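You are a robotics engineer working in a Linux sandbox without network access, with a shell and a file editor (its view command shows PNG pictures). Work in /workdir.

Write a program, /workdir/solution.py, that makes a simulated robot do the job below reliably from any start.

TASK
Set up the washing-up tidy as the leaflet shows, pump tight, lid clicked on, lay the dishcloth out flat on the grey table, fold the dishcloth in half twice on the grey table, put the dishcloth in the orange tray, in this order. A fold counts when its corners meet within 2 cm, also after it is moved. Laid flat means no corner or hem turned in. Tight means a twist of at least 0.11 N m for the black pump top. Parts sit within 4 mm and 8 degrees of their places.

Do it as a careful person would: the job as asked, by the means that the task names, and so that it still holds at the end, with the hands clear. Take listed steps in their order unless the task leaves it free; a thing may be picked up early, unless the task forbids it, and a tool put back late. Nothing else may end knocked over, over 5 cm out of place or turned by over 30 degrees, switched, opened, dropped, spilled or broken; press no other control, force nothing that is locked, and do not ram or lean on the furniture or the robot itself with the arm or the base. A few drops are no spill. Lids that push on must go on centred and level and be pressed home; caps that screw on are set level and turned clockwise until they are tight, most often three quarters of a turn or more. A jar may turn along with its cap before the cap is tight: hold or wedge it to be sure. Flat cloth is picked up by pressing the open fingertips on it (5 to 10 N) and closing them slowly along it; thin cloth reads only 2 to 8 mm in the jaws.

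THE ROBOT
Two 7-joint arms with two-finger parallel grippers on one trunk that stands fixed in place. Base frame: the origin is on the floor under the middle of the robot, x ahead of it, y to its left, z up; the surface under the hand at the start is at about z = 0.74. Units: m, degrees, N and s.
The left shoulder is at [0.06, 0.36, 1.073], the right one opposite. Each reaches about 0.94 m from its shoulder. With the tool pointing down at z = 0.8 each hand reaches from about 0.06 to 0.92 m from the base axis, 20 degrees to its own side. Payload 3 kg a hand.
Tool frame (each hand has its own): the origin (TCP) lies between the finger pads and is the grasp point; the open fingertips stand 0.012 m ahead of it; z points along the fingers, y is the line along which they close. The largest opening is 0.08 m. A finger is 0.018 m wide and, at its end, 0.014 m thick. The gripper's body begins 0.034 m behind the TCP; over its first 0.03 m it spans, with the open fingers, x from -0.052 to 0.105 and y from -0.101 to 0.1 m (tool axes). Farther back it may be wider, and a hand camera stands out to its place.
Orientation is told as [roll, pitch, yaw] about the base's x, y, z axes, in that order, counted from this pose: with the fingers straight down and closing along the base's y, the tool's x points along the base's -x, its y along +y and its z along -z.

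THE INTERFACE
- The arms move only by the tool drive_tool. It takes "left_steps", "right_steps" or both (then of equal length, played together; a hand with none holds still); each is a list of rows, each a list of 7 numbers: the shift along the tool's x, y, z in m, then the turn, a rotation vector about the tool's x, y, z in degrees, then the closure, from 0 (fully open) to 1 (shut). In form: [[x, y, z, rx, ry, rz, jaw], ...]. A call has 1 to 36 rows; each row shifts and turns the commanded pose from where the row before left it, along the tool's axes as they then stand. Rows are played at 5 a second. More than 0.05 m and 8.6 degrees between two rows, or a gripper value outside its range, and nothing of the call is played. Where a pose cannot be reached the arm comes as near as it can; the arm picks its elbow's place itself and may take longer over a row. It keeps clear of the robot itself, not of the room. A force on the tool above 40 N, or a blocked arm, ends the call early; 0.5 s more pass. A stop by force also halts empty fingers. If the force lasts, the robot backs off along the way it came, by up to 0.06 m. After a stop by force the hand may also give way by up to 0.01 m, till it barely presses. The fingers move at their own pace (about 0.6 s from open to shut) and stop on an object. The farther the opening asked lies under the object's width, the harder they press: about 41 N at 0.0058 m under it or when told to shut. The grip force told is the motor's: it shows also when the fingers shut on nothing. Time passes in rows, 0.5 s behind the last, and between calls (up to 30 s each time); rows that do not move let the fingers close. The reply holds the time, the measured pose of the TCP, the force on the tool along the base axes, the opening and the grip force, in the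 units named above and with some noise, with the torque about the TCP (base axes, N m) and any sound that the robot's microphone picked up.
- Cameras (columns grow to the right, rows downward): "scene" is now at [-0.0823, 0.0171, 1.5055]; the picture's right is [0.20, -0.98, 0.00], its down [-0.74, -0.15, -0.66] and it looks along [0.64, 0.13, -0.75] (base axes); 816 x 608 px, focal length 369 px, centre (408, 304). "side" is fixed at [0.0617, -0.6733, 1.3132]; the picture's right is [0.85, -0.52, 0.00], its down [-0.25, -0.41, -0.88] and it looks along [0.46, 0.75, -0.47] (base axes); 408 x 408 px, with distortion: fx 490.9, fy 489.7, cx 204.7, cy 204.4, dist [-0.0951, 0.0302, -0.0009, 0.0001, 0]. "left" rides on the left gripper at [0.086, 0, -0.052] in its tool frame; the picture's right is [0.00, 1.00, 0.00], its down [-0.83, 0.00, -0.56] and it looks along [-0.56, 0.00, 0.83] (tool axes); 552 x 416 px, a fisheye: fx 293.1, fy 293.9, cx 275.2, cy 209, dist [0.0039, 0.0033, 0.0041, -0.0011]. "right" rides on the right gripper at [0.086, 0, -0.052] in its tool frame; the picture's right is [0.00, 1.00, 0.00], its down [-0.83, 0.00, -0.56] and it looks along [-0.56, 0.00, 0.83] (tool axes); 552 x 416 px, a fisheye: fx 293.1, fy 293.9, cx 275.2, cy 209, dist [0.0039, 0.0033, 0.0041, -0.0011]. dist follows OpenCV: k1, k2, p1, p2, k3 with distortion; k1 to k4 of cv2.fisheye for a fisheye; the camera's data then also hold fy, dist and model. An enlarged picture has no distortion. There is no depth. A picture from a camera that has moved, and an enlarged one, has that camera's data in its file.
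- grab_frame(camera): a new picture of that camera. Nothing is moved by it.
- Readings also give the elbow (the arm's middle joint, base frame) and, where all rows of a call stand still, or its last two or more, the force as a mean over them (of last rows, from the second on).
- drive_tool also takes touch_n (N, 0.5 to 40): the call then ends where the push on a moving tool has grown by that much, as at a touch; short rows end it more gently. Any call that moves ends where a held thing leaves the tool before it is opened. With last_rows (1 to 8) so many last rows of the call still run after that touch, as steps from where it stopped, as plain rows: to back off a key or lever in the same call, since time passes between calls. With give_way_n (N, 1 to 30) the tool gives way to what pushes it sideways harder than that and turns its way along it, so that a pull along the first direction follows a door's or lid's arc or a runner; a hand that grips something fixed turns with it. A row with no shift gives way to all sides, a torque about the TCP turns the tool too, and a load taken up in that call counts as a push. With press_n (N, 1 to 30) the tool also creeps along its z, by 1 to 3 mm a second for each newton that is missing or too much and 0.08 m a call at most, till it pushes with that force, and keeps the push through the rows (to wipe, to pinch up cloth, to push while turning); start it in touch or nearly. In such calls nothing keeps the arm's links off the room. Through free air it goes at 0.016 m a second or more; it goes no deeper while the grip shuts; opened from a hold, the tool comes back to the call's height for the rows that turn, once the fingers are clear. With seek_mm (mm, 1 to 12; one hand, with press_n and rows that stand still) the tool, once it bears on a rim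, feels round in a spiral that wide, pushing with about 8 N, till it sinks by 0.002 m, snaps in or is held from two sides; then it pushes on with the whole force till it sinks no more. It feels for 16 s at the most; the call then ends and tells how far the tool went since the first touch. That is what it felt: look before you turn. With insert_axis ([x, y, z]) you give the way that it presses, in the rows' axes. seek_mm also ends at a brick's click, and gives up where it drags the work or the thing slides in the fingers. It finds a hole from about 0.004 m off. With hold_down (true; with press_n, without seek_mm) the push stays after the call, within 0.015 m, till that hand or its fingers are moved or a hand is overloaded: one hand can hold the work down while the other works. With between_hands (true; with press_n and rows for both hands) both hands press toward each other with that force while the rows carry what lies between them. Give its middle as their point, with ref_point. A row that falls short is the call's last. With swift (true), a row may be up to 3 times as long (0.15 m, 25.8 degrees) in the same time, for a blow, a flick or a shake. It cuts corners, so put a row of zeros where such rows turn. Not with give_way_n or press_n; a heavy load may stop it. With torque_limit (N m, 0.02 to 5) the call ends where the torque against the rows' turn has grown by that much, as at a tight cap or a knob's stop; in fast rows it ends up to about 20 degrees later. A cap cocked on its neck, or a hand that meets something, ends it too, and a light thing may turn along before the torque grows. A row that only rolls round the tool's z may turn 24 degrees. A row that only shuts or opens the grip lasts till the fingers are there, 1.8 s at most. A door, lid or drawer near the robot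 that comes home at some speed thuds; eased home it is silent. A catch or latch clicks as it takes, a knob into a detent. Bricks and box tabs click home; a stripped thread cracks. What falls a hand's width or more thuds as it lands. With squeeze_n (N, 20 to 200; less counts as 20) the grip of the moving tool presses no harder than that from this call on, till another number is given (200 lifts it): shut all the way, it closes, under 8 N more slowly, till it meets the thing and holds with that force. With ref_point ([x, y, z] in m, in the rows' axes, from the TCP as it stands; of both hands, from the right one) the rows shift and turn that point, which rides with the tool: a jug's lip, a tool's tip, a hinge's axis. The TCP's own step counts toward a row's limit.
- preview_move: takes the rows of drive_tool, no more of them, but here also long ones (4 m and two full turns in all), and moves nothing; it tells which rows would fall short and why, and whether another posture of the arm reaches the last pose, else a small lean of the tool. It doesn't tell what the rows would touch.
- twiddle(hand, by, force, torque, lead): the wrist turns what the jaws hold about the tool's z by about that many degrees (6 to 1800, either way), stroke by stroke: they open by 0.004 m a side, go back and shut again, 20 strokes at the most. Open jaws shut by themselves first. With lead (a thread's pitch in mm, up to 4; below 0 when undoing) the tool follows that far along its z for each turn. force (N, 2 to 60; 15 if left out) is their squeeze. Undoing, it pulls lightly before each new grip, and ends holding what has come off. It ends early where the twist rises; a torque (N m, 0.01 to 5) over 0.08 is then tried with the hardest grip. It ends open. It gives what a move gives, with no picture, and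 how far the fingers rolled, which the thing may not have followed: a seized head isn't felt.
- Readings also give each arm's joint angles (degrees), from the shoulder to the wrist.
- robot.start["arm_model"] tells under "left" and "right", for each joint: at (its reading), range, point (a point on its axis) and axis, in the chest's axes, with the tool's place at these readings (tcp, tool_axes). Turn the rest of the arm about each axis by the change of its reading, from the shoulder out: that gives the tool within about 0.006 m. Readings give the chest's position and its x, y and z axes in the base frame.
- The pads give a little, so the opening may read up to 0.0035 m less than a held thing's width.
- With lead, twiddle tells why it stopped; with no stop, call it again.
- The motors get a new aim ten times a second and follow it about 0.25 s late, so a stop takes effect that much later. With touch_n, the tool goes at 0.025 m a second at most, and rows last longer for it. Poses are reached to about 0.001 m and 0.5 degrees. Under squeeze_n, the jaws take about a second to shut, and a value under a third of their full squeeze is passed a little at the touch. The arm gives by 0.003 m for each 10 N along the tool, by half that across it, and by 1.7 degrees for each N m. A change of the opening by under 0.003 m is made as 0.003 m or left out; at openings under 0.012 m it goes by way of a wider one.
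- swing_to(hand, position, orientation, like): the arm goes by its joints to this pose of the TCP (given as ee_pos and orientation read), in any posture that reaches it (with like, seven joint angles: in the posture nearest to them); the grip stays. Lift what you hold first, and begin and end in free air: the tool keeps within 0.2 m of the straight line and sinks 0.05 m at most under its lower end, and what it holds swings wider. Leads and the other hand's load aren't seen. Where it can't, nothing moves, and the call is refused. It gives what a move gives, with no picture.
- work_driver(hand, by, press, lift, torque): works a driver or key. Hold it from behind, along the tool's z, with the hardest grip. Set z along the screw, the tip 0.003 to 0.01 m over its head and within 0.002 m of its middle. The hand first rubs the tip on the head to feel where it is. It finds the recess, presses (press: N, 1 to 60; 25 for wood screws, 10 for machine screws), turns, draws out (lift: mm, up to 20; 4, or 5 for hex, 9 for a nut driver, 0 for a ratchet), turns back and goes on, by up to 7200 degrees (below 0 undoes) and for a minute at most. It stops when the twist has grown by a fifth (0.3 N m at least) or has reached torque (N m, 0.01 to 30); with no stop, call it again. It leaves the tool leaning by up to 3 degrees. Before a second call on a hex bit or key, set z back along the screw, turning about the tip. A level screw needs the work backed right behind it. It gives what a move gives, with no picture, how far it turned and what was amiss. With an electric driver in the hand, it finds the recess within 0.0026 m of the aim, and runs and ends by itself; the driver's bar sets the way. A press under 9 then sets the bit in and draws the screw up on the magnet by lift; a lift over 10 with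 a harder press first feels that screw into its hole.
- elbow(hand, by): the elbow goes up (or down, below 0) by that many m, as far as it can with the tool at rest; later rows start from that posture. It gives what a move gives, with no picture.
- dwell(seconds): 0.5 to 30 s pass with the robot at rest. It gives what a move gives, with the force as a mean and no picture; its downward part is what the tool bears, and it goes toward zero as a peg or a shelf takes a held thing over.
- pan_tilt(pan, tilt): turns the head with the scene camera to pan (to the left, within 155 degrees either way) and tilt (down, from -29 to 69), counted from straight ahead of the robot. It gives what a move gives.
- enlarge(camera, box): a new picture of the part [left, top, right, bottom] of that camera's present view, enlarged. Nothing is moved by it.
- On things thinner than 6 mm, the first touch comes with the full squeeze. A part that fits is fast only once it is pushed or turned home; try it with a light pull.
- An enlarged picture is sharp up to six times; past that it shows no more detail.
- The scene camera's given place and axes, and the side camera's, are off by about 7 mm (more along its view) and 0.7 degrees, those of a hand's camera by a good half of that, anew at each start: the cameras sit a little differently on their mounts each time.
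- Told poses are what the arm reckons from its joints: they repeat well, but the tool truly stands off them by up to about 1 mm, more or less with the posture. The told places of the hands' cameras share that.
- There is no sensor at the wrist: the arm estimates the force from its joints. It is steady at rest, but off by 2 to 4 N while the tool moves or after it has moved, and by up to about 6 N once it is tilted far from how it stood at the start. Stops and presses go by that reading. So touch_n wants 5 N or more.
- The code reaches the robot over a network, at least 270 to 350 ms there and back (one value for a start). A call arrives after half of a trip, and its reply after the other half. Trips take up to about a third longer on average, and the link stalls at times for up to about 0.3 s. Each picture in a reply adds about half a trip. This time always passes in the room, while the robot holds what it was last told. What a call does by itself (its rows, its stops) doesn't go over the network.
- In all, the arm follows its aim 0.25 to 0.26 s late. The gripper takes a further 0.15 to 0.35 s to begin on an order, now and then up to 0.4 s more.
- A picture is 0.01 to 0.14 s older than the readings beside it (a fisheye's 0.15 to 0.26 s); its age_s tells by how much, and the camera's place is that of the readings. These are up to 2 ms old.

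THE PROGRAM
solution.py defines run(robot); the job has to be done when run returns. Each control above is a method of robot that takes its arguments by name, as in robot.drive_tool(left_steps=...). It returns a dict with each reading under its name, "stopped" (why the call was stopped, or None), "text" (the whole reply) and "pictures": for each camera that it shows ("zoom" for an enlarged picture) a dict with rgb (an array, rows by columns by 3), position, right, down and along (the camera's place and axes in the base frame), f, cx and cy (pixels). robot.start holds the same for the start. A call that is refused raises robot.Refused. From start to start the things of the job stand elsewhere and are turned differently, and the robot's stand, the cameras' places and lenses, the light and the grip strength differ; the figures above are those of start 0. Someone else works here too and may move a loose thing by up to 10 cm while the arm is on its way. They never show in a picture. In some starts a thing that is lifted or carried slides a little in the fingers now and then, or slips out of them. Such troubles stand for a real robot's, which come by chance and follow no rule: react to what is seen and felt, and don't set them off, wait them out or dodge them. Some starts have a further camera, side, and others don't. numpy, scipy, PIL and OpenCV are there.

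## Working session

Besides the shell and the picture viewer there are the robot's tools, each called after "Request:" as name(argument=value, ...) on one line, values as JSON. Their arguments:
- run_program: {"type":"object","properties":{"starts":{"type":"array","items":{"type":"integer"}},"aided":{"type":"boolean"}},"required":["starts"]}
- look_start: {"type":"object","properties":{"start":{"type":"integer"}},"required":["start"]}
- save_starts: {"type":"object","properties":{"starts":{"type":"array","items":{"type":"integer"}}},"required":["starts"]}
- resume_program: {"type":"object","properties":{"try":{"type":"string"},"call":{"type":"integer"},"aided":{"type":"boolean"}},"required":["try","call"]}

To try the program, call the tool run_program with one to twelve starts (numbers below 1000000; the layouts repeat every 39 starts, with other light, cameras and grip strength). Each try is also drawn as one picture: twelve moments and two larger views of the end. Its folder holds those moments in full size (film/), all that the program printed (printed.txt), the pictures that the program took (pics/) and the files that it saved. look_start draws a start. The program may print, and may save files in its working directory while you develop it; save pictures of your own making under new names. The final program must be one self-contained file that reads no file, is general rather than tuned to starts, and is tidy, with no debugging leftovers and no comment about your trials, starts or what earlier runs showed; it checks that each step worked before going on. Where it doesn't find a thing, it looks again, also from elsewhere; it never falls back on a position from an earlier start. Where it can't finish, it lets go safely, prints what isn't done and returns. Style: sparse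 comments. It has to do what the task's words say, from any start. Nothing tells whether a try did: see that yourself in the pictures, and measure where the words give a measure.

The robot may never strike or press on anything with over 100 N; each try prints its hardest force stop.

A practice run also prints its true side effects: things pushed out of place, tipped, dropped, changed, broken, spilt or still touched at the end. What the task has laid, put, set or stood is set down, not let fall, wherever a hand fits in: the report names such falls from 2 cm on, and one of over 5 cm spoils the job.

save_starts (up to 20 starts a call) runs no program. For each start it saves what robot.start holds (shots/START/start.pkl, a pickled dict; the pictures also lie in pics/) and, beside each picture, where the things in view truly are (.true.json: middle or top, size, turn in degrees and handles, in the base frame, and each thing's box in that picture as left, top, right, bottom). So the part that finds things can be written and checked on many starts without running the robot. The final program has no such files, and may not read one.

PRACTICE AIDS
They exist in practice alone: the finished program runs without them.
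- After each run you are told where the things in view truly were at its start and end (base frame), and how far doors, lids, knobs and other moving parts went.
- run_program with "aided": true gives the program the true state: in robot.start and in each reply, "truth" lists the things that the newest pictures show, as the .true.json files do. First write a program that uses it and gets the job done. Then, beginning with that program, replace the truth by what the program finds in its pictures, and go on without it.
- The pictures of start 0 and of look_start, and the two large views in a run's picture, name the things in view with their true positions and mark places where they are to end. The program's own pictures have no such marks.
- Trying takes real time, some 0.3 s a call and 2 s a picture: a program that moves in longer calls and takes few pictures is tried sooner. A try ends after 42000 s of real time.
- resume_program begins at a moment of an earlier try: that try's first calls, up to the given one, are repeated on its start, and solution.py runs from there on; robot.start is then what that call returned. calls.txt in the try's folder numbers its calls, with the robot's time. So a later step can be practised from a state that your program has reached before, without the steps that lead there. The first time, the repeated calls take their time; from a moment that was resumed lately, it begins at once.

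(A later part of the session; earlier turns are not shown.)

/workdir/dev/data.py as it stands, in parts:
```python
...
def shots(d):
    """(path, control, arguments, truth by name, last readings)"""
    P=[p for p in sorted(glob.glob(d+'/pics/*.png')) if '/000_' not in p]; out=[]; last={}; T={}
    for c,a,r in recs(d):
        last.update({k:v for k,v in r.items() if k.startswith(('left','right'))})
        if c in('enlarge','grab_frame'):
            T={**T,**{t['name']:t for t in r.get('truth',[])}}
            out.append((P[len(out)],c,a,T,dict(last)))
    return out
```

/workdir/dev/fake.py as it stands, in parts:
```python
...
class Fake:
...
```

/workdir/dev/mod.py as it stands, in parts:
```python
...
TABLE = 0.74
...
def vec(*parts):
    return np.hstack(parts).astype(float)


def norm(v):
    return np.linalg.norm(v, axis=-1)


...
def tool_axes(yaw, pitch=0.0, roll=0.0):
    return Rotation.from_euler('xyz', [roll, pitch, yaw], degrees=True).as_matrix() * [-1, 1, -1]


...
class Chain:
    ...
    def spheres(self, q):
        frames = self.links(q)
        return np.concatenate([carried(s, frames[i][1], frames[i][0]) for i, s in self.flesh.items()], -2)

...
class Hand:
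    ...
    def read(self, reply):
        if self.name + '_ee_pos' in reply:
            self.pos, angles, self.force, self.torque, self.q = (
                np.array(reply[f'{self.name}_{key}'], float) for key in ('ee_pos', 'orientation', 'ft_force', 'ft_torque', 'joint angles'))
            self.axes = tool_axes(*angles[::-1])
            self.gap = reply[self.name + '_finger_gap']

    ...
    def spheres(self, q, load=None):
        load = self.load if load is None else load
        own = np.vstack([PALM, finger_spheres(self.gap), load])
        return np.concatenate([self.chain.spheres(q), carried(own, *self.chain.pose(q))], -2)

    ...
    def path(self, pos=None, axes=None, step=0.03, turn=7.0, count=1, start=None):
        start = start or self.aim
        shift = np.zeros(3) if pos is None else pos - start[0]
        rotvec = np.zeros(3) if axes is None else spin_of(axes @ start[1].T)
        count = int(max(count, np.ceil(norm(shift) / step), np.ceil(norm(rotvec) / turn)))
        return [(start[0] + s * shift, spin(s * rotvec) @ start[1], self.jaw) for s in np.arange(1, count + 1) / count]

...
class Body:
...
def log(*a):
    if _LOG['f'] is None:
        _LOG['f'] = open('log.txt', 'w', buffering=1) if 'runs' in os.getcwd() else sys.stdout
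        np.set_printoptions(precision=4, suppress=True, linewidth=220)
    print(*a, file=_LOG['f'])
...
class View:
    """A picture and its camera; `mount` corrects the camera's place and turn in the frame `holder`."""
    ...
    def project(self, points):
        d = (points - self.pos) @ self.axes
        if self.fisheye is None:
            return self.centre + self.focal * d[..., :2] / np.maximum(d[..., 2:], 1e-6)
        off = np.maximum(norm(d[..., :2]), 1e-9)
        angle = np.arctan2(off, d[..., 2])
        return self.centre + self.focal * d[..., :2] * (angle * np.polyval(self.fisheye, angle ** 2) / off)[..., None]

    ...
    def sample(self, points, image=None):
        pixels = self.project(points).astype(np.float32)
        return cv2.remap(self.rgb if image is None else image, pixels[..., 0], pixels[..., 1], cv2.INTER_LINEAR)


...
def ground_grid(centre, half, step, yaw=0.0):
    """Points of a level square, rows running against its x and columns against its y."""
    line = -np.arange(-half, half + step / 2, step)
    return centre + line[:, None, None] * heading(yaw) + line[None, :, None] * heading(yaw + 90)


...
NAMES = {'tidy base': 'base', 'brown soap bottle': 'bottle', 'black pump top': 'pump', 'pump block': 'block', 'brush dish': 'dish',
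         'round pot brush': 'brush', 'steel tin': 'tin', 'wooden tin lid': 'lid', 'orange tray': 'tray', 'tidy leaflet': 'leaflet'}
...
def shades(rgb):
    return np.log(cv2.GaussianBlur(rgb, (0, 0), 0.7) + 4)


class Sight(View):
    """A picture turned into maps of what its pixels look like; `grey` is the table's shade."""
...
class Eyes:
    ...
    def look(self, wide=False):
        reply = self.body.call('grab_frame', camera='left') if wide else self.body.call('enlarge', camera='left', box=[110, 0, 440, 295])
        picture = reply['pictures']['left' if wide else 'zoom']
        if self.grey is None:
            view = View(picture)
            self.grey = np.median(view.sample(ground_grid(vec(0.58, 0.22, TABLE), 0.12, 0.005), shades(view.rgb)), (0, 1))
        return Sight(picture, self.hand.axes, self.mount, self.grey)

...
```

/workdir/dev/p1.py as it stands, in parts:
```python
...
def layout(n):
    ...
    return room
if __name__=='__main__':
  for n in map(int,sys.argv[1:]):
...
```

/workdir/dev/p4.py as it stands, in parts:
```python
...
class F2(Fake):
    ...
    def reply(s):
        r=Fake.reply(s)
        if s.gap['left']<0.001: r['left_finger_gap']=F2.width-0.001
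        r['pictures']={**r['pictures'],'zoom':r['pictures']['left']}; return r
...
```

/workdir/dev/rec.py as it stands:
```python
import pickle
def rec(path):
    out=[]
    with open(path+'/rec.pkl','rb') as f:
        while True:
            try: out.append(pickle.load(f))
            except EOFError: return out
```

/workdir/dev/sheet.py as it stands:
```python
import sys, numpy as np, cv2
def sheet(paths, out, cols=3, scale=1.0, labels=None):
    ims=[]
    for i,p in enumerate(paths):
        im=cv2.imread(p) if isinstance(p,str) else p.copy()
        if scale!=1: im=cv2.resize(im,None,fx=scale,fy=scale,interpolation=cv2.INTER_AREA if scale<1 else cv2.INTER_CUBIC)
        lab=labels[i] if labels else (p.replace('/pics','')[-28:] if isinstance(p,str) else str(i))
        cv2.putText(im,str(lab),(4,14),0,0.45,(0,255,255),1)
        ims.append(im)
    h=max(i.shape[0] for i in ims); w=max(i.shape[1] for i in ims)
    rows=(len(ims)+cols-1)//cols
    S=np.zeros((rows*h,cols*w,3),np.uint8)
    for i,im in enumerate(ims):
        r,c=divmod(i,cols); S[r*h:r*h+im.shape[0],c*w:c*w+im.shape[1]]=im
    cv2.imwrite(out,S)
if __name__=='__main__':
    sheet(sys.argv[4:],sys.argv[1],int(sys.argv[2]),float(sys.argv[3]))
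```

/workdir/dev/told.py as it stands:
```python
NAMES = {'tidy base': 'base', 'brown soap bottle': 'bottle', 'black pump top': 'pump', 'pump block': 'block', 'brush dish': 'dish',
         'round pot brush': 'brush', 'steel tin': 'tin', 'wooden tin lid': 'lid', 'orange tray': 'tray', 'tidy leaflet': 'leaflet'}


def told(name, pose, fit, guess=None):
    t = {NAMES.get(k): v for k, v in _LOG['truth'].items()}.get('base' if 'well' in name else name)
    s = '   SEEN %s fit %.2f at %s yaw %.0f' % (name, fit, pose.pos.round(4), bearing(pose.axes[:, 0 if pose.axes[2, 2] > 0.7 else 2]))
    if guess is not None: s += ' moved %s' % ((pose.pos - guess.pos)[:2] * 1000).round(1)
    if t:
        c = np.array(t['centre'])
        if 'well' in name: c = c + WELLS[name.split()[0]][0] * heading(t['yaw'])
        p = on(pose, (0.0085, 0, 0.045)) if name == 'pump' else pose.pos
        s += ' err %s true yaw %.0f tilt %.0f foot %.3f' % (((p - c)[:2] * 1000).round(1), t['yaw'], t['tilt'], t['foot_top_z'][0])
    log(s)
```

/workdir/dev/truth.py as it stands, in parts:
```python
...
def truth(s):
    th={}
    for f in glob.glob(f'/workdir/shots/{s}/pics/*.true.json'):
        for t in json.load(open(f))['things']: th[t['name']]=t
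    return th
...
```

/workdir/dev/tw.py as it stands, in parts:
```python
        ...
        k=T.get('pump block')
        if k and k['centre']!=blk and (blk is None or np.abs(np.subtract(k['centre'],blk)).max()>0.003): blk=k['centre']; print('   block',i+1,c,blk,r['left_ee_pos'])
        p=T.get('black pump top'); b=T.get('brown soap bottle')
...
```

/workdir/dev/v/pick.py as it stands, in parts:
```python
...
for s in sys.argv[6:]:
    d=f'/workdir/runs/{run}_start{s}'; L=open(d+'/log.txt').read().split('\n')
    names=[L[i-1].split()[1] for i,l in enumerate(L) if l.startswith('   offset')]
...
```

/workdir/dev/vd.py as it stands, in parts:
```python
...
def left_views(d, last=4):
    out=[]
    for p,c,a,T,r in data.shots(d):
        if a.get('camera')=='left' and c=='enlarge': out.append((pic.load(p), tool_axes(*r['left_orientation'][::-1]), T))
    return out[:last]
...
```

View /workdir/dev/v/a.png

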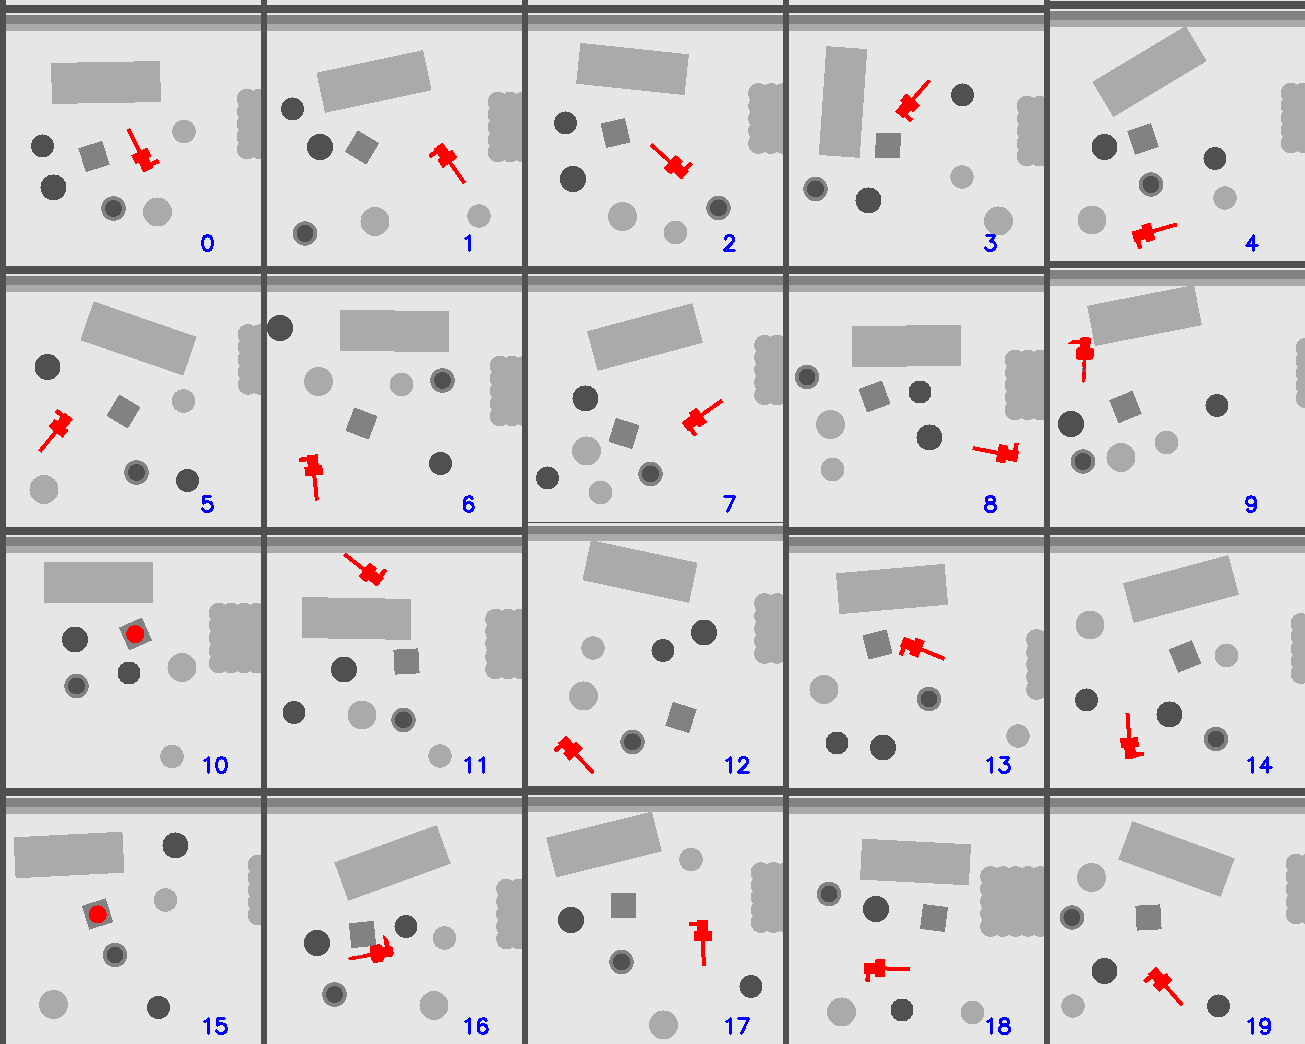

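```bash
cd /workdir/dev; cat > ds.py <<'EOF'
"""Pictures of a run with hand axes, mount and truth."""
import sys,glob,json,re; sys.path.insert(0,'/workdir/dev')
import numpy as np, cv2, mod
from mod import *
from rec import rec
from told import NAMES
def load(run):
    R=rec(run); files=[f for f in sorted(glob.glob(run+'/pics/*.png')) if not f.split('/')[-1].startswith('000')]
    m=re.search(r'mount \[([^\]]*)\]',open(run+'/log.txt').read()); mount=np.array(m.group(1).split(),float)/np.repeat([1000,1],3) if m else np.zeros(6)
    out=[]; T={}; axes=None; k=0; grey=None
    for i,(c,a,r) in enumerate(R):
        for t in r.get('truth') or []: T={**T,NAMES.get(t['name'],t['name']):t}
        if 'left_orientation' in r: axes=tool_axes(*r['left_orientation'][::-1]); pos=np.array(r['left_ee_pos']); gap=r['left_finger_gap']
        if c in('enlarge','grab_frame'):
            if k>=len(files): break
            f=files[k]; k+=1; p=json.load(open(f[:-3]+'json')); p['rgb']=cv2.imread(f)[...,::-1]
            if grey is None:
                v=View(p); grey=np.median(v.sample(ground_grid(vec(0.58,0.22,TABLE),0.12,0.005),shades(v.rgb)),(0,1))
            out.append(dict(n=i+1,file=f,pic=p,axes=axes,pos=pos,gap=gap,mount=mount,grey=grey,T=T,wide=c=='grab_frame',fresh={NAMES.get(t['name'],t['name']) for t in r.get('truth') or []}))
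    return out
def sight(d): return mod.Sight(d['pic'],d['axes'],d['mount'],d['grey'])
def crop(d,point,half=0.06,size=220,image=None):
    v=View(d['pic'],d['axes'],d['mount']); c=v.project(np.array(point,float)); r=half*v.focal[0]/norm(point-v.pos)
    M=np.array([[size/2/r,0,size/2-c[0]*size/2/r],[0,size/2/r,size/2-c[1]*size/2/r]])
    im=np.ascontiguousarray(d['pic']['rgb'][...,::-1]) if image is None else image
    return cv2.warpAffine(im,M,(size,size),flags=cv2.INTER_CUBIC),M
if __name__=='__main__':
    from sheet import sheet
    ims=[];L=[]
    for run in sorted(glob.glob('/workdir/runs/026_start*')):
        D=load(run); print(run,len(D),D[0]['pic'].keys() if run.endswith('39') else '',D[0]['T']['pump'] if run.endswith('39') else '')
        c=0
        for d in D:
            t=d['T'].get('pump')
            if not t or 'pump' not in d['fresh']: continue
            if (d['wide'] and norm(d['pos']-t['centre'])<.16 and c<4): ims.append(crop(d,np.array(t['centre']))[0]); L.append('%s #%d t%.0f'%(run[-2:],d['n'],t['tilt'])); c+=1
    sheet(ims,'/workdir/dev/v/a.png',7,1,L)
EOF
python3 ds.py
```

```text
/workdir/runs/026_start39 29 dict_keys(['position', 'right', 'down', 'along', 'f', 'cx', 'cy', 'age_s', 'rgb']) {'name': 'black pump top', 'centre': [0.606, 0.327, 0.754], 'size': [0.034, 0.051, 0.09], 'yaw': -64.0, 'tilt': 90, 'foot_top_z': [0.728, 0.779]}
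/workdir/runs/026_start40 35  
/workdir/runs/026_start42 39  
/workdir/runs/026_start43 22  
/workdir/runs/026_start45 35  
/workdir/runs/026_start47 40  
/workdir/runs/026_start48 31  
/workdir/runs/026_start49 33  
/workdir/runs/026_start50 35  
/workdir/runs/026_start51 43  
/workdir/runs/026_start52 40  
/workdir/runs/026_start55 32  
```

View /workdir/dev/v/a.png

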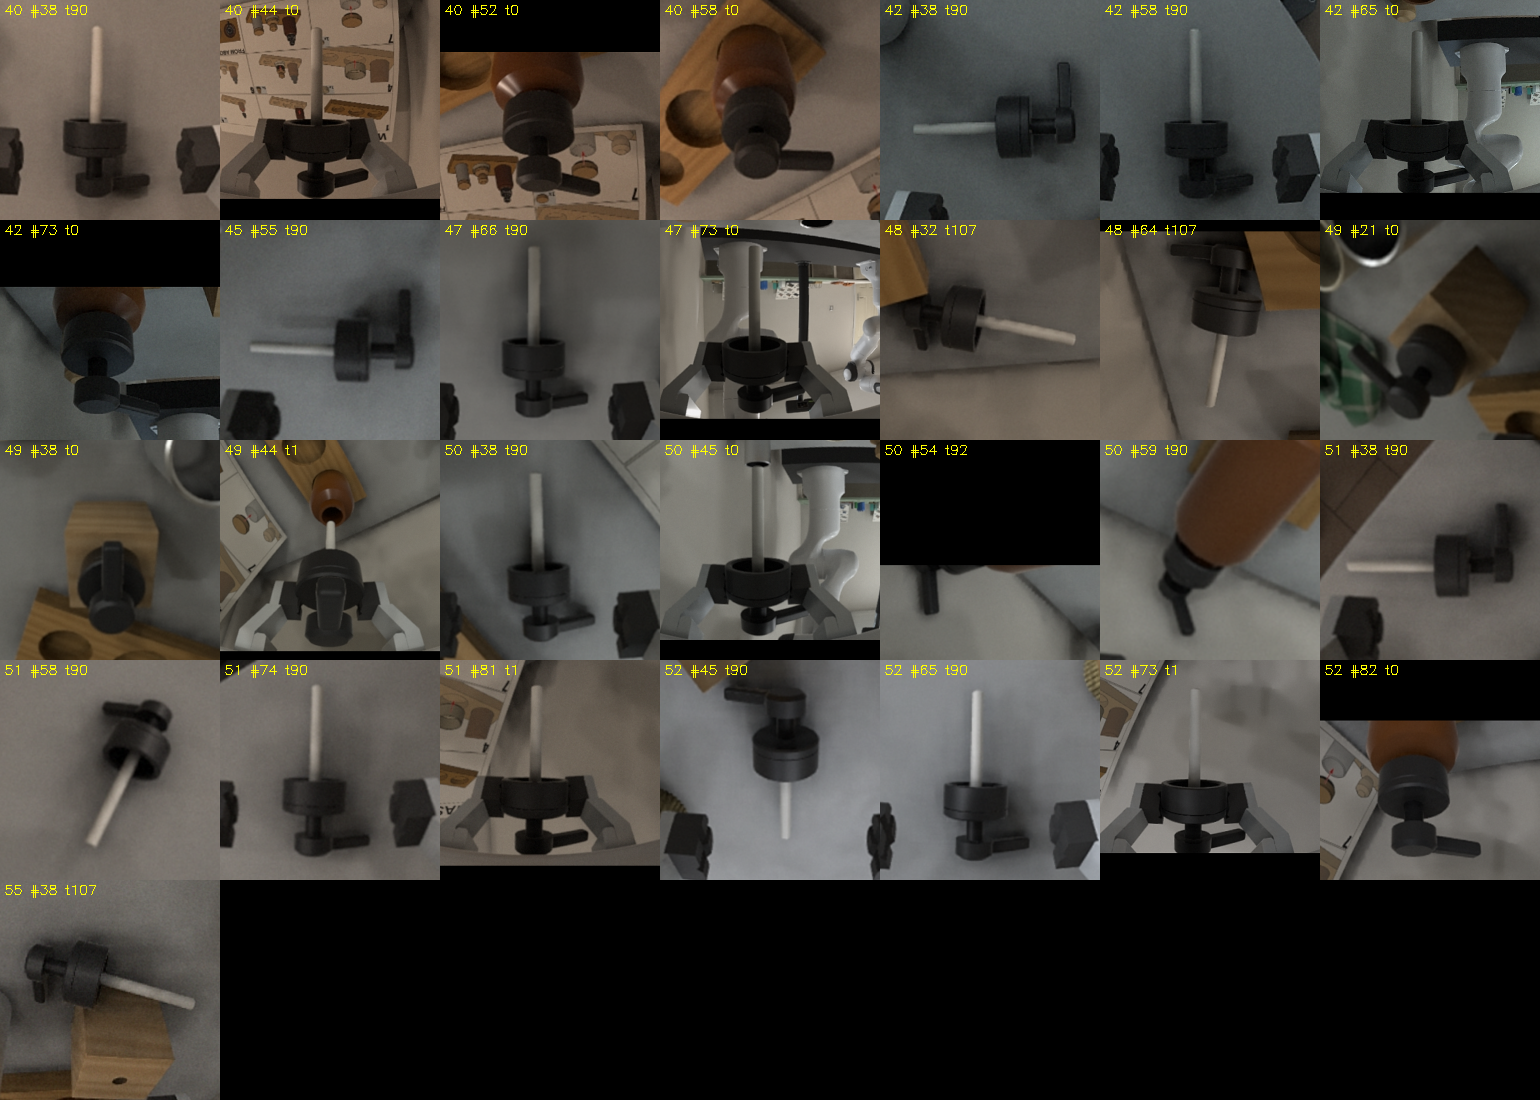

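```bash
cd /workdir; grep -n 'PLAN pump' -A4 runs/026_start43/log.txt | cut -c1-250 | head -24; echo; grep -n 'PLAN bottle' -A22 runs/026_start47/log.txt | cut -c1-230 | head -34; echo;  grep -n 'PLAN bottle' -A22 runs/026_start45/log.txt | cut -c1-230 | head -24; echo; grep -n 'PLAN strokes' -A18 runs/026_start52/log.txt | cut -c1-200 | head -20
```

```text
57:PLAN pump 6.2 -65.0 0.062 room 0.0030 0.0146
58-  #29 t72.1 drive[1]  L[0.7935,0.3888,0.9332] o[-0.1,0.0,-30.1] F[-1.7,-0.7,1.6] T[0.04,-0.07,-0.18] g0.0539  
59-  #30 t74.3 swing  L[0.6152,0.3952,0.9363] o[-18.8,15.8,31.3] F[0.0,-1.5,3.1] T[0.35,0.14,-0.22] g0.0539  
60-  #31 t76.2 swing  L[0.4652,0.4536,0.8859] o[-7.0,39.3,92.2] F[-1.1,-1.9,1.2] T[0.21,0.21,-0.11] g0.0539 STOP:stopped (left hand): the arm was blocked {'the left wrist leant on something, up to 52 N': '', 'stops so far': 1}
61-TROUBLE the left arm was stopped: stopped (left hand): the arm was blocked; the commanded pose is now the measured one
--
78:PLAN pump 3.1 -45.0 0.062 room 0.0022 0.0276
79-  #41 t105.4 drive[1]  L[0.6233,0.4138,1.1245] o[0.2,12.0,-120.1] F[-2.2,0.4,1.2] T[0.01,-0.08,-0.24] g0.0539  {'stops so far': 1}
80-  #42 t109.4 swing  L[0.4605,0.4506,0.8976] o[-18.8,36.0,66.7] F[1.6,-0.1,2.3] T[0.13,0.4,-0.24] g0.0539 STOP:stopped (left hand): the arm was blocked {'the left wrist leant on something, up to 22 N': '', 'stops so far': 2}
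81-TROUBLE the left arm was stopped: stopped (left hand): the arm was blocked; the commanded pose is now the measured one
82-  #43 t110.5 drive[1]  L[0.4604,0.4506,0.8976] o[-18.8,36.0,66.7] F[1.7,0.0,2.3] T[0.12,0.41,-0.24] g0.0539  {'the left wrist leant on something, up to 7 N': '', 'stops so far': 2}
--
98:PLAN pump 3.1 -45.0 0.062 room 0.0022 0.0276
99-  #52 t139.3 drive[1]  L[0.6237,0.4133,1.1242] o[0.0,12.1,-120.0] F[-2.3,-1.4,3.1] T[0.21,-0.24,-0.09] g0.0539  {'stops so far': 3}
100-  #53 t143.4 swing  L[0.4578,0.4478,0.8957] o[-16.8,37.8,70.8] F[-0.7,-1.2,2.6] T[0.14,0.34,-0.17] g0.0539 STOP:stopped (left hand): the arm was blocked {'the left wrist leant on something, up to 30 N': '', 'stops so far': 4}
101-TROUBLE the left arm was stopped: stopped (left hand): the arm was blocked; the commanded pose is now the measured one
102-  #54 t144.5 drive[1]  L[0.4576,0.4478,0.8957] o[-16.8,37.8,70.8] F[-0.8,-1.1,2.6] T[0.13,0.34,-0.16] g0.0539  {'the left wrist leant on something, up to 9 N': '', 'stops so far': 4}
--
118:PLAN pump 3.1 -45.0 0.062 room 0.0022 0.0276
119-  #63 t172.7 drive[1]  L[0.6234,0.4133,1.124] o[0.2,11.9,-119.8] F[-3.0,-0.4,1.8] T[0.01,-0.11,-0.16] g0.0539  {'stops so far': 5}
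120-  #64 t176.7 swing  L[0.4601,0.4502,0.8971] o[-18.5,36.2,66.5] F[-0.8,-1.8,1.8] T[0.19,0.32,-0.14] g0.0539 STOP:stopped (left hand): the arm was blocked {'the left wrist leant on something, up to 20 N': '', 'stops so far': 6}
121-TROUBLE the left arm was stopped: stopped (left hand): the arm was blocked; the commanded pose is now the measured one
122-  #65 t177.7 drive[1]  L[0.4601,0.4502,0.8971] o[-18.5,36.2,66.5] F[-0.8,-1.7,1.8] T[0.19,0.32,-0.13] g0.0539  {'the left wrist leant on something, up to 7 N': '', 'stops so far': 6}
--

47:PLAN bottle 3.2 0.0 0.069 room 0.0050 0.0600
48:PLAN bottle 2.4 0.0 0.074 room 0.0100 0.0600
49-  #18 t62.5 drive[1]  L[0.4792,-0.0696,1.164] o[0.1,12.0,-90.1] F[0.7,-0.1,0.8] T[-0.02,0.09,0.0] g0.0700  
50-  #19 t65.7 swing  L[0.3973,0.315,0.9339] o[-0.1,0.1,-30.0] F[-1.1,-0.1,2.3] T[-0.03,-0.06,-0.04] g0.0700  
51-  #20 t68.5 drive[2] {'touch_n': 8} L[0.3973,0.3151,0.8838] o[-0.1,0.2,-30.0] F[1.5,-1.6,1.7] T[0.23,0.1,0.05] g0.0700  
52-  #21 t-1.0 grab_ {'camera': 'left'}   
53-   SEEN bottle fit 1.63 at [0.3995 0.3159 0.74  ] yaw 0 moved [2.1 1. ] err [ 0.5 -1.1] true yaw -4 tilt 0 foot 0.740
54-  #22 t70.1 drive[1]  L[0.3993,0.3161,0.8736] o[-0.1,0.2,-30.0] F[2.1,-0.2,0.9] T[-0.02,0.27,0.02] g0.0700  
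55-  #23 t73.3 drive[2] {'touch_n': 8} L[0.3994,0.3159,0.8143] o[0.0,0.1,-30.0] F[1.6,-1.0,3.3] T[-0.04,0.24,-0.03] g0.0700  
56-  #24 t75.2 drive[1]  L[0.3993,0.3159,0.8138] o[-0.1,0.1,-30.0] F[1.8,-1.0,3.4] T[-0.07,0.3,-0.04] g0.0491  
57-   gap 0.0491
58-  #25 t77.2 drive[6]  L[0.3994,0.3162,0.9337] o[-0.1,0.2,-30.1] F[1.8,-0.9,0.6] T[0.0,0.24,-0.17] g0.0491  
59-  #26 t79.3 swing  L[0.5796,0.4327,0.9343] o[-0.1,-0.1,-0.1] F[0.6,-0.9,0.9] T[0.07,0.1,0.07] g0.0491  
60-  #27 t-1.0 grab_ {'camera': 'left'}   
61-   SEEN base fit 1.24 at [0.5807 0.3614 0.74  ] yaw -89 moved [ 0.1 -1.6] err [-1.3 -1.6] true yaw -89 tilt 0 foot 0.740
62-   SEEN bottle well fit 0.72 at [0.579  0.4318 0.74  ] yaw 0 moved [-0.2  0.4] err [-1.8 -1.2] true yaw -89 tilt 0 foot 0.740
63-  #28 t81.1 drive[1]  L[0.5788,0.4317,0.9341] o[-0.2,-0.1,-0.2] F[0.4,-0.8,1.6] T[0.04,0.12,0.11] g0.0491  
64-  #29 t85.6 drive[4] {'touch_n': 8} L[0.5786,0.4318,0.8424] o[-0.2,-0.1,-0.1] F[3.3,0.0,0.4] T[-0.05,0.41,-0.03] g0.0491  
65-  #30 t87.1 drive[6] {'touch_n': 6} L[0.5788,0.4315,0.8348] o[-0.2,0.0,-0.2] F[1.0,0.1,1.7] T[0.01,0.19,0.03] g0.0491 STOP:row 4 (left hand): touch 
66-   short by 0.0148
67-  #31 t104.5 drive[10] {'press_n': 9, 'seek_mm': 4} L[0.582,0.4371,0.8291] o[0.0,0.4,2.8] F[5.1,-2.5,9.5] T[0.04,0.5,0.06] g0.0491  {'the left tool went since the first touch': [0.0017, 0.0051, -0.005], 'mean force': [3.33, -0.
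68-   short by 0.0091
69-TROUBLE the bottle does not go into its place
70-  #32 t105.9 drive[3]  L[0.5803,0.4372,0.9102] o[-0.2,0.6,2.8] F[1.2,-2.1,0.7] T[0.25,0.27,-0.12] g0.0491  
--
92:PLAN bottle 3.5 0.0 0.069 room 0.0050 0.0431
93:PLAN bottle 2.7 0.0 0.074 room 0.0100 0.0442
94-  #45 t148.1 drive[1]  L[0.4721,0.3626,1.1243] o[-0.2,12.1,-120.0] F[0.3,-0.2,2.1] T[-0.11,0.17,-0.07] g0.0700  
95-  #46 t149.9 swing  L[0.3786,0.3279,0.9338] o[0.0,-0.1,-90.0] F[1.5,-0.7,2.6] T[0.09,0.22,0.0] g0.0700  
96-  #47 t152.7 drive[2] {'touch_n': 8} L[0.3786,0.3281,0.8842] o[-0.1,-0.1,-90.0] F[0.0,-0.4,0.5] T[0.08,0.01,-0.06] g0.0700  
97-  #48 t-1.0 grab_ {'camera': 'left'}   
98-   SEEN bottle fit 1.76 at [0.3792 0.3293 0.74  ] yaw 0 moved [0.3 1.2] err [-0.8 -0.7] true yaw -10 tilt 0 foot 0.740
99-  #49 t154.3 drive[1]  L[0.3793,0.3293,0.8742] o[0.0,-0.1,-89.9] F[-0.3,0.0,1.0] T[-0.01,0.09,-0.13] g0.0700  
100-  #50 t157.6 drive[2] {'touch_n': 8} L[0.3794,0.3294,0.8139] o[0.0,0.0,-90.0] F[2.2,1.5,4.4] T[-0.07,0.27,-0.06] g0.0700  

46:PLAN bottle 5.3 -30.0 0.069 room 0.0051 0.0354
47-  #18 t65.0 drive[1]  L[0.58,-0.1152,1.1634] o[-0.2,12.1,-90.0] F[1.8,-2.3,0.9] T[0.26,0.16,0.12] g0.0700  
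48-  #19 t70.1 swing  L[0.7199,0.5231,0.9288] o[-0.1,-29.9,90.0] F[1.7,-1.5,2.5] T[-0.06,0.03,0.02] g0.0700  
49-  #20 t72.9 drive[2] {'touch_n': 8} L[0.7201,0.5235,0.8792] o[-0.1,-29.9,90.0] F[1.1,-3.3,2.9] T[0.14,0.02,0.23] g0.0700  
50-  #21 t-1.0 grab_ {'camera': 'left'}   
51-   SEEN bottle fit 1.31 at [0.7172 0.5273 0.74  ] yaw 0 moved [-2.4  3.6] err [-0.8  5.3] true yaw 74 tilt 0 foot 0.740
52-  #22 t74.5 drive[1]  L[0.7175,0.5267,0.8692] o[-0.1,-29.9,90.0] F[1.6,-3.0,1.9] T[0.22,0.02,0.21] g0.0700  
53-  #23 t77.8 drive[3] {'touch_n': 8} L[0.7175,0.527,0.8087] o[-0.1,-29.9,90.0] F[0.5,-2.9,1.8] T[0.08,-0.11,0.23] g0.0700  
54-  #24 t79.7 drive[1]  L[0.7175,0.5271,0.8085] o[-0.1,-29.9,90.0] F[0.5,-3.0,1.8] T[0.08,-0.07,0.25] g0.0484  
55-   gap 0.0484
56-  #25 t81.8 drive[6]  L[0.7172,0.5268,0.9285] o[0.0,-29.8,89.9] F[1.2,-2.3,-0.2] T[0.11,-0.07,0.26] g0.0484  
57-  #26 t83.6 swing  L[0.7119,0.2223,0.9284] o[-0.1,-30.0,60.2] F[2.6,-0.3,0.7] T[0.0,0.11,0.18] g0.0484  
58-  #27 t-1.0 grab_ {'camera': 'left'}   
59-   SEEN base fit 0.95 at [0.7134 0.2929 0.74  ] yaw 89 moved [ 0.6 -0.3] err [ 1.4 -0.1] true yaw 89 tilt 0 foot 0.740
60-   SEEN bottle well fit 0.84 at [0.7125 0.2227 0.74  ] yaw 0 moved [ 0.1 -0.2] err [ 1.8 -0.3] true yaw 89 tilt 0 foot 0.740
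61-  #28 t85.5 drive[1]  L[0.7122,0.2224,0.9286] o[-0.2,-30.0,60.3] F[2.9,0.1,0.5] T[-0.01,0.14,0.18] g0.0484  
62-  #29 t90.0 drive[4] {'touch_n': 8} L[0.7127,0.2224,0.8367] o[-0.2,-30.0,60.3] F[0.6,-2.3,2.2] T[0.03,0.06,0.28] g0.0484  
63-  #30 t91.5 drive[6] {'touch_n': 6} L[0.7129,0.2221,0.8308] o[-0.2,-29.9,60.3] F[0.1,-2.1,2.5] T[0.01,0.04,0.21] g0.0484 STOP:row 4 (left hand): touch 
64-   short by 0.0158
65-  #31 t99.1 drive[10] {'press_n': 9, 'seek_mm': 4} L[0.712,0.2269,0.8148] o[0.3,-30.5,60.3] F[2.3,-2.1,1.8] T[-0.01,0.1,0.27] g0.0484 STOP:row 10 (left hand): it sank and bears again, or is held from two sides {'the left tool w
66-   short by -0.0002
67-  #32 t100.1 drive[1]  L[0.712,0.2266,0.8148] o[0.3,-30.5,60.2] F[2.1,-2.2,1.3] T[0.0,0.12,0.25] g0.0484  
68-  #33 t101.3 drive[1]  L[0.712,0.2266,0.8148] o[0.3,-30.5,60.2] F[2.2,-2.1,1.3] T[-0.01,0.11,0.25] g0.0583  

139:PLAN strokes 0.3 0 120
140-  #84 t209.0 swing  L[0.7146,0.4604,0.9209] o[-0.1,0.1,120.3] F[-0.1,1.6,0.5] T[-0.26,0.09,-0.19] g0.0800  
141-  #85 t210.1 drive[1]  L[0.7147,0.4609,0.921] o[-0.2,0.1,120.1] F[-0.3,1.2,-0.2] T[-0.2,0.1,-0.17] g0.0800  
142-  #86 t-1.0 grab_ {'camera': 'left'}   
143-   SEEN pump fit 1.12 at [0.7088 0.4537 0.789 ] yaw 112 moved [-4.9 -4.2] err [-0.3 -3.4] true yaw -134 tilt 0 foot 0.786
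144-   SEEN base fit 0.70 at [0.72   0.3921 0.74  ] yaw -86 moved [-0.3  1.1] err [2.  1.1] true yaw -85 tilt 0 foot 0.740
145-  #87 t212.4 drive[3]  L[0.7087,0.4537,0.851] o[-0.1,0.0,120.1] F[-1.9,0.4,-0.6] T[-0.08,-0.19,0.02] g0.0800  
146-  #88 t214.0 drive[1]  L[0.7089,0.4537,0.8511] o[-0.1,0.0,120.1] F[-1.1,1.2,-0.9] T[-0.08,-0.15,0.03] g0.0330  
147-  #89 t217.5 drive[13]  L[0.7088,0.4556,0.848] o[0.7,-0.3,30.0] F[-1.6,5.2,3.8] T[0.01,0.16,-0.01] g0.0326  
148-   stroke late 0 turn 90 force 4 twist -0.01 z 0.8480
149-  #90 t219.3 drive[2]  L[0.7087,0.4536,0.851] o[0.2,-0.1,30.0] F[0.3,1.8,-0.5] T[-0.21,0.13,-0.13] g0.0797  
150-  #91 t222.5 drive[12]  L[0.7085,0.4535,0.8518] o[0.1,0.1,120.2] F[-1.8,2.1,-1.3] T[-0.32,-0.04,-0.02] g0.0797  
151-  #92 t224.6 drive[1]  L[0.7092,0.4538,0.8527] o[-0.1,0.1,120.1] F[-2.6,1.6,2.9] T[-0.14,-0.33,0.05] g0.0362  
152-TROUBLE the grip on the pump has missed
153-  #93 t225.6 drive[1]  L[0.709,0.4537,0.8531] o[0.0,0.1,120.1] F[-3.2,0.6,-1.1] T[-0.14,-0.3,0.02] g0.0362  
154-  #94 t226.9 drive[1]  L[0.7092,0.4537,0.8534] o[0.0,0.1,120.1] F[-3.3,0.7,-0.4] T[-0.16,-0.28,0.02] g0.0480  
155-  #95 t228.7 drive[5]  L[0.7089,0.4538,0.9399] o[0.0,0.1,120.1] F[0.0,1.6,-2.2] T[-0.15,-0.02,-0.1] g0.0480  
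156-  #96 t231.6 swing  L[0.6248,0.3886,1.1589] o[0.0,22.1,30.0] F[-2.6,0.7,-1.0] T[-0.16,-0.19,0.07] g0.0480  {'heard': 'thud'}
157-  #97 t-1.0 enlar {'camera': 'left', 'box': [110, 0, 440, 295]}   {'1.20 times; it has an f, cx and cy of its own': ''}
--
```

```bash
cd /workdir; ls runs/026_start43/film | head -20; python3 dev/sheet.py dev/v/a.png 3 0.6 $(ls runs/026_start43/film/*.png | sed -n '4,9p')
```

```text
00_0s.png
01_11s.png
02_36s.png
03_57s.png
04_70s.png
05_83s.png
06_105s.png
07_120s.png
08_147s.png
09_182s.png
10_210s.png
11_240s.png
```

View /workdir/dev/v/a.png

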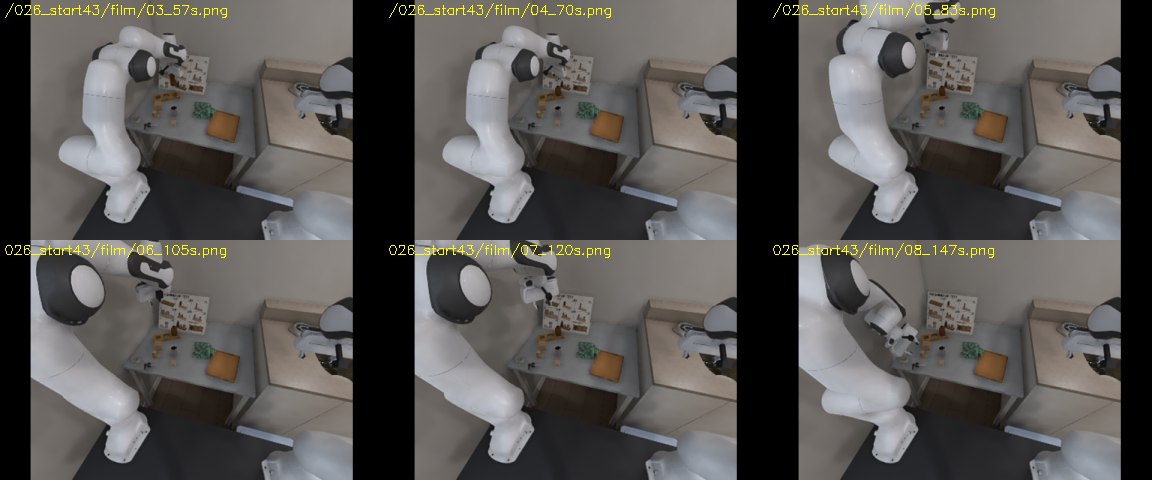

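```bash
cd /workdir; grep -H edges runs/026_start*/log.txt | cut -c15-60 | tr '\n' ' '; cd dev; cat > p2.py <<'EOF'
from p1 import *
from rec import rec
f=Fake(4); body=Body(f); h=body.left; room=layout(4); print(room.wall)
R=rec('/workdir/runs/026_start43')
for i,(c,a,r) in enumerate(R):
    if r.get('stopped') and 'blocked' in r['stopped']:
        q=np.array(r['left_joint angles']); S=h.spheres(q); d=S[:,1]+S[:,3]; k=np.argsort(-d)[:3]
        S2=h.spheres(np.array(a['like'])); 
        print(i+1,q,'max y',d[k].round(3),k,S[k[0]].round(3),'goal',np.round(a['like']),(S2[:,1]+S2[:,3]).max().round(3), 'from',R[i-1][2].get('left_joint angles'))
print(R[30][2]['text'][:600])
EOF
python3 p2.py
```

```text
39/log.txt:edges 0.3915 0.5985 39/log.txt:edges 0.3895 0.5975 40/log.txt:edges 0.2885 0.5540 40/log.txt:edges 0.2895 0.5490 42/log.txt:edges 0.2835 0.5485 42/log.txt:edges 0.2910 0.5490 43/log.txt:edges 0.3890 0.6475 43/log.txt:edges 0.3900 0.6475 45/log.txt:edges 0.3365 0.5430 45/log.txt:edges 0.3400 0.5505 47/log.txt:edges 0.2370 0.5960 47/log.txt:edges 0.2390 0.5970 48/log.txt:edges 0.3920 0.5515 48/log.txt:edges 0.3905 0.5505 49/log.txt:edges 0.2860 0.6075 49/log.txt:edges 0.2925 0.6000 50/log.txt:edges 0.2890 0.5515 50/log.txt:edges 0.2915 0.5500 51/log.txt:edges 0.4390 0.5495 51/log.txt:edges 0.4375 0.5500 52/log.txt:edges 0.3415 0.6040 52/log.txt:edges 0.3425 0.5980 55/log.txt:edges 0.3880 0.5980 55/log.txt:edges 0.3895 0.5980 0.649
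31 [-17.    4.7  -8.2 145.4  52.   53.8  28.7] max y [0.624 0.596 0.593] [70 69 13] [0.436 0.578 1.039 0.046] goal [-26.   3.  -3. 150.  55.  54.  34.] 0.636 from [-8.9, 15.5, -0.8, 118.9, 28.5, 56.6, 6.0]
42 [-22.1   3.7  -3.6 144.2  46.4  57.6  12.5] max y [0.625 0.596 0.594] [70 69 13] [0.446 0.579 1.051 0.046] goal [-27.   5.  -3. 148.  54.  57.  31.] 0.639 from [3.6, -2.5, -6.2, 115.5, -11.8, 60.8, -117.5]Traceback (most recent call last):
  File "/workdir/dev/p2.py", line 8, in <module>
    S2=h.spheres(np.array(a['like']));
                          ~^^^^^^^^
KeyError: 'like'
```

View /workdir/runs/026_start43/pics/003_zoom.png

```text
The path /workdir/runs/026_start43/pics/003_zoom.png does not exist. Please provide a valid path.
```

```bash
cd /workdir/dev; cat > p2.py <<'EOF'
from p1 import *
f=Fake(4); body=Body(f); h=body.left; c=h.chain
print('points in tool frame'); print(((c.points-c.tcp)@c.tool).round(3)); print((c.axes@c.tool).round(2)); print(c.at)
for k,v in c.flesh.items(): print(k); print(np.c_[(v[:,:3]-c.tcp)@c.tool,v[:,3]].round(3))
EOF
python3 p2.py
```

```text
points in tool frame
[[ 0.412 -0.147 -0.055]
 [ 0.412 -0.147 -0.055]
 [ 0.488 -0.176 -0.36 ]
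 [ 0.413 -0.15  -0.382]
 [ 0.083 -0.03  -0.207]
 [ 0.083 -0.03  -0.207]
 [-0.    -0.    -0.1  ]]
[[ 0.    0.    1.  ]
 [ 0.35  0.94 -0.  ]
 [-0.24  0.09  0.97]
 [ 0.34  0.94 -0.  ]
 [ 0.74 -0.27 -0.62]
 [ 0.34  0.94  0.  ]
 [ 0.    0.   -1.  ]]
[-20.66 -15.08   0.94 143.63   0.32  51.45 -19.94]
2
[[ 0.437 -0.157 -0.157  0.075]
 [ 0.463 -0.167 -0.259  0.075]
 [ 0.488 -0.176 -0.36   0.075]
 [ 0.43  -0.102 -0.382  0.066]]
3
[[ 0.397 -0.197 -0.382  0.066]
 [ 0.355 -0.129 -0.438  0.07 ]]
4
[[ 0.303 -0.11  -0.394  0.064]
 [ 0.259 -0.094 -0.357  0.064]
 [ 0.201 -0.116 -0.319  0.052]
 [ 0.147 -0.128 -0.282  0.052]
 [ 0.099 -0.121 -0.244  0.052]
 [ 0.059 -0.096 -0.207  0.052]]
5
[[ 0.083 -0.03  -0.207  0.056]
 [-0.    -0.    -0.145  0.05 ]]
```

```bash
cd /workdir; for s in 40 42 47 50 51 52; do echo == $s; awk '/gap 0.03[23]/{f=1} f{print} /PLAN strokes/{if(f)exit}' runs/026_start$s/log.txt | grep -v "enlar\|grab_" | tail -16 | grep -E "SEEN bottle|touch_n': 6|seek|press_n|SEEN pump|short" | cut -c1-260 | sed 's/T\[[^]]*\]//'; done
```

```text
== 40
   SEEN bottle fit 1.48 at [0.623  0.4039 0.746 ] yaw 10 moved [-0.2  1.1] err [0.  0.9] true yaw -60 tilt 0 foot 0.746
  #47 t121.4 drive[5] {'touch_n': 6} L[0.6232,0.4026,0.8481] o[-0.1,-44.9,-16.0] F[-1.1,0.5,3.1]  g0.0329 STOP:row 5 (left hand): touch 
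   short by 0.0001
  #48 t123.3 drive[5] {'press_n': 8} L[0.6232,0.4026,0.848] o[-0.1,-45.0,-16.0] F[-1.1,0.5,6.6]  g0.0329  {'mean force': [-1.21, 0.54, 6.79]}
   SEEN pump fit 0.86 at [0.6244 0.402  0.789 ] yaw 52 moved [ 1.1 -0.5] err [-0.4  0.6] true yaw 137 tilt 0 foot 0.786
== 42
   SEEN bottle fit 1.67 at [0.5268 0.4439 0.746 ] yaw 20 moved [-3.4  0. ] err [-1.2 -0.1] true yaw -4 tilt 0 foot 0.746
  #68 t179.7 drive[5] {'touch_n': 6} L[0.5269,0.4438,0.8493] o[-0.3,-45.0,164.0] F[1.6,2.2,-1.6]  g0.0329 STOP:row 5 (left hand): touch 
   short by 0.0013
  #69 t181.6 drive[5] {'press_n': 8} L[0.5272,0.4439,0.8493] o[-0.2,-45.0,164.0] F[-0.8,2.0,7.5]  g0.0329  {'mean force': [-0.8, 2.1, 7.41]}
   SEEN pump fit 0.95 at [0.5281 0.4431 0.789 ] yaw -133 moved [ 0.9 -0.8] err [ 1.3 -2.1] true yaw -45 tilt 0 foot 0.786
== 47
   SEEN bottle fit 1.26 at [0.5732 0.4345 0.746 ] yaw 50 moved [-0.8  2. ] err [-0.8  0.5] true yaw 36 tilt 0 foot 0.746
  #76 t222.0 drive[5] {'touch_n': 6} L[0.5738,0.4329,0.8565] o[0.1,-54.9,-165.9] F[1.2,-1.0,2.6]  g0.0332 STOP:row 4 (left hand): touch 
   short by 0.0085
  #77 t240.0 drive[10] {'press_n': 9, 'seek_mm': 4} L[0.5753,0.4323,0.8484] o[-0.9,-54.7,-164.4] F[1.8,3.2,10.5]  g0.0330  {'the left tool went since the first touch': [0.0011, -0.0008, -0.001], 'mean force': [0.58, -0.57, 10.06]}
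   short by 0.0004
  #78 t241.8 drive[5] {'press_n': 8} L[0.5746,0.4315,0.8485] o[-0.7,-54.7,-164.5] F[1.9,2.3,6.0]  g0.0330  {'mean force': [1.67, 2.94, 8.01]}
   SEEN pump fit 0.41 at [0.5758 0.4288 0.789 ] yaw -75 moved [ 1.8 -1. ] err [  13.9 -119.4] true yaw 17 tilt 109 foot 0.726
== 50
   SEEN bottle fit 1.41 at [0.6092 0.4361 0.746 ] yaw 30 moved [-1.  -3.1] err [-0.8 -0.9] true yaw -55 tilt 0 foot 0.746
  #48 t119.4 drive[5] {'touch_n': 6} L[0.6089,0.4359,0.8573] o[0.0,-54.9,164.3] F[-0.2,0.3,-1.7]  g0.0329 STOP:row 3 (left hand): touch 
   short by 0.0093
  #49 t122.1 drive[10] {'press_n': 9, 'seek_mm': 4} L[0.61,0.4362,0.8496] o[-0.2,-55.2,164.0] F[-0.3,0.4,-1.9]  g0.0329 STOP:row 10 (left hand): it sank and bears again, or is held from two sides {'the left tool went since the first touch': [
   short by 0.0016
  #50 t124.0 drive[5] {'press_n': 8} L[0.611,0.4364,0.8495] o[-0.1,-55.3,164.0] F[-2.7,0.2,8.4]  g0.0329  {'mean force': [-2.61, 0.25, 7.99]}
   SEEN pump fit 0.47 at [0.6117 0.4353 0.789 ] yaw -106 moved [ 1.5 -0.9] err [-11.6 -70.9] true yaw -5 tilt 92 foot 0.760
== 51
   SEEN bottle fit 1.55 at [0.8651 0.3897 0.746 ] yaw 50 moved [-0.1 -3. ] err [-0.9 -2.3] true yaw 44 tilt 0 foot 0.746
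  #84 t229.1 drive[5] {'touch_n': 6} L[0.8653,0.3895,0.8558] o[-0.3,-45.1,44.4] F[0.3,2.2,2.2]  g0.0333 STOP:row 4 (left hand): touch 
   short by 0.0078
  #85 t246.5 drive[10] {'press_n': 9, 'seek_mm': 4} L[0.8731,0.3923,0.8563] o[0.7,-45.4,43.7] F[-0.6,0.4,10.1]  g0.0333  {'the left tool went since the first touch': [0.007, 0.0027, 0.0006], 'mean force': [1.77, 1.18, 9.16]}
   short by 0.0083
  #86 t248.4 drive[5] {'press_n': 8} L[0.8729,0.3925,0.8561] o[0.7,-45.3,43.7] F[0.1,0.5,8.0]  g0.0333  {'mean force': [0.01, 0.37, 8.3]}
   SEEN pump fit 1.01 at [0.8782 0.3952 0.789 ] yaw 84 moved [4.6 2.2] err [9.1 2.6] true yaw -153 tilt 16 foot 0.787
== 52
   SEEN bottle fit 1.53 at [0.7144 0.4615 0.746 ] yaw -10 moved [-0.1  0.8] err [1.4 1.5] true yaw 33 tilt 0 foot 0.746
  #76 t194.8 drive[5] {'touch_n': 6} L[0.7142,0.4611,0.8572] o[-0.1,-44.9,64.2] F[-1.6,1.6,-1.4]  g0.0330 STOP:row 4 (left hand): touch 
   short by 0.0092
  #77 t198.8 drive[10] {'press_n': 9, 'seek_mm': 4} L[0.7148,0.4595,0.8503] o[-0.4,-45.5,64.2] F[-1.1,0.9,2.4]  g0.0330 STOP:row 10 (left hand): it sank and bears again, or is held from two sides {'the left tool went since the first touch': 
   short by 0.0023
  #78 t200.7 drive[5] {'press_n': 8} L[0.7147,0.4593,0.8502] o[-0.5,-45.6,64.3] F[-1.6,1.2,6.3]  g0.0330  {'mean force': [-1.92, 1.02, 6.79]}
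   SEEN pump fit 0.95 at [0.7138 0.458  0.789 ] yaw 131 moved [-0.9 -1.5] err [ 2.1 -0.7] true yaw -134 tilt 0 foot 0.786
```

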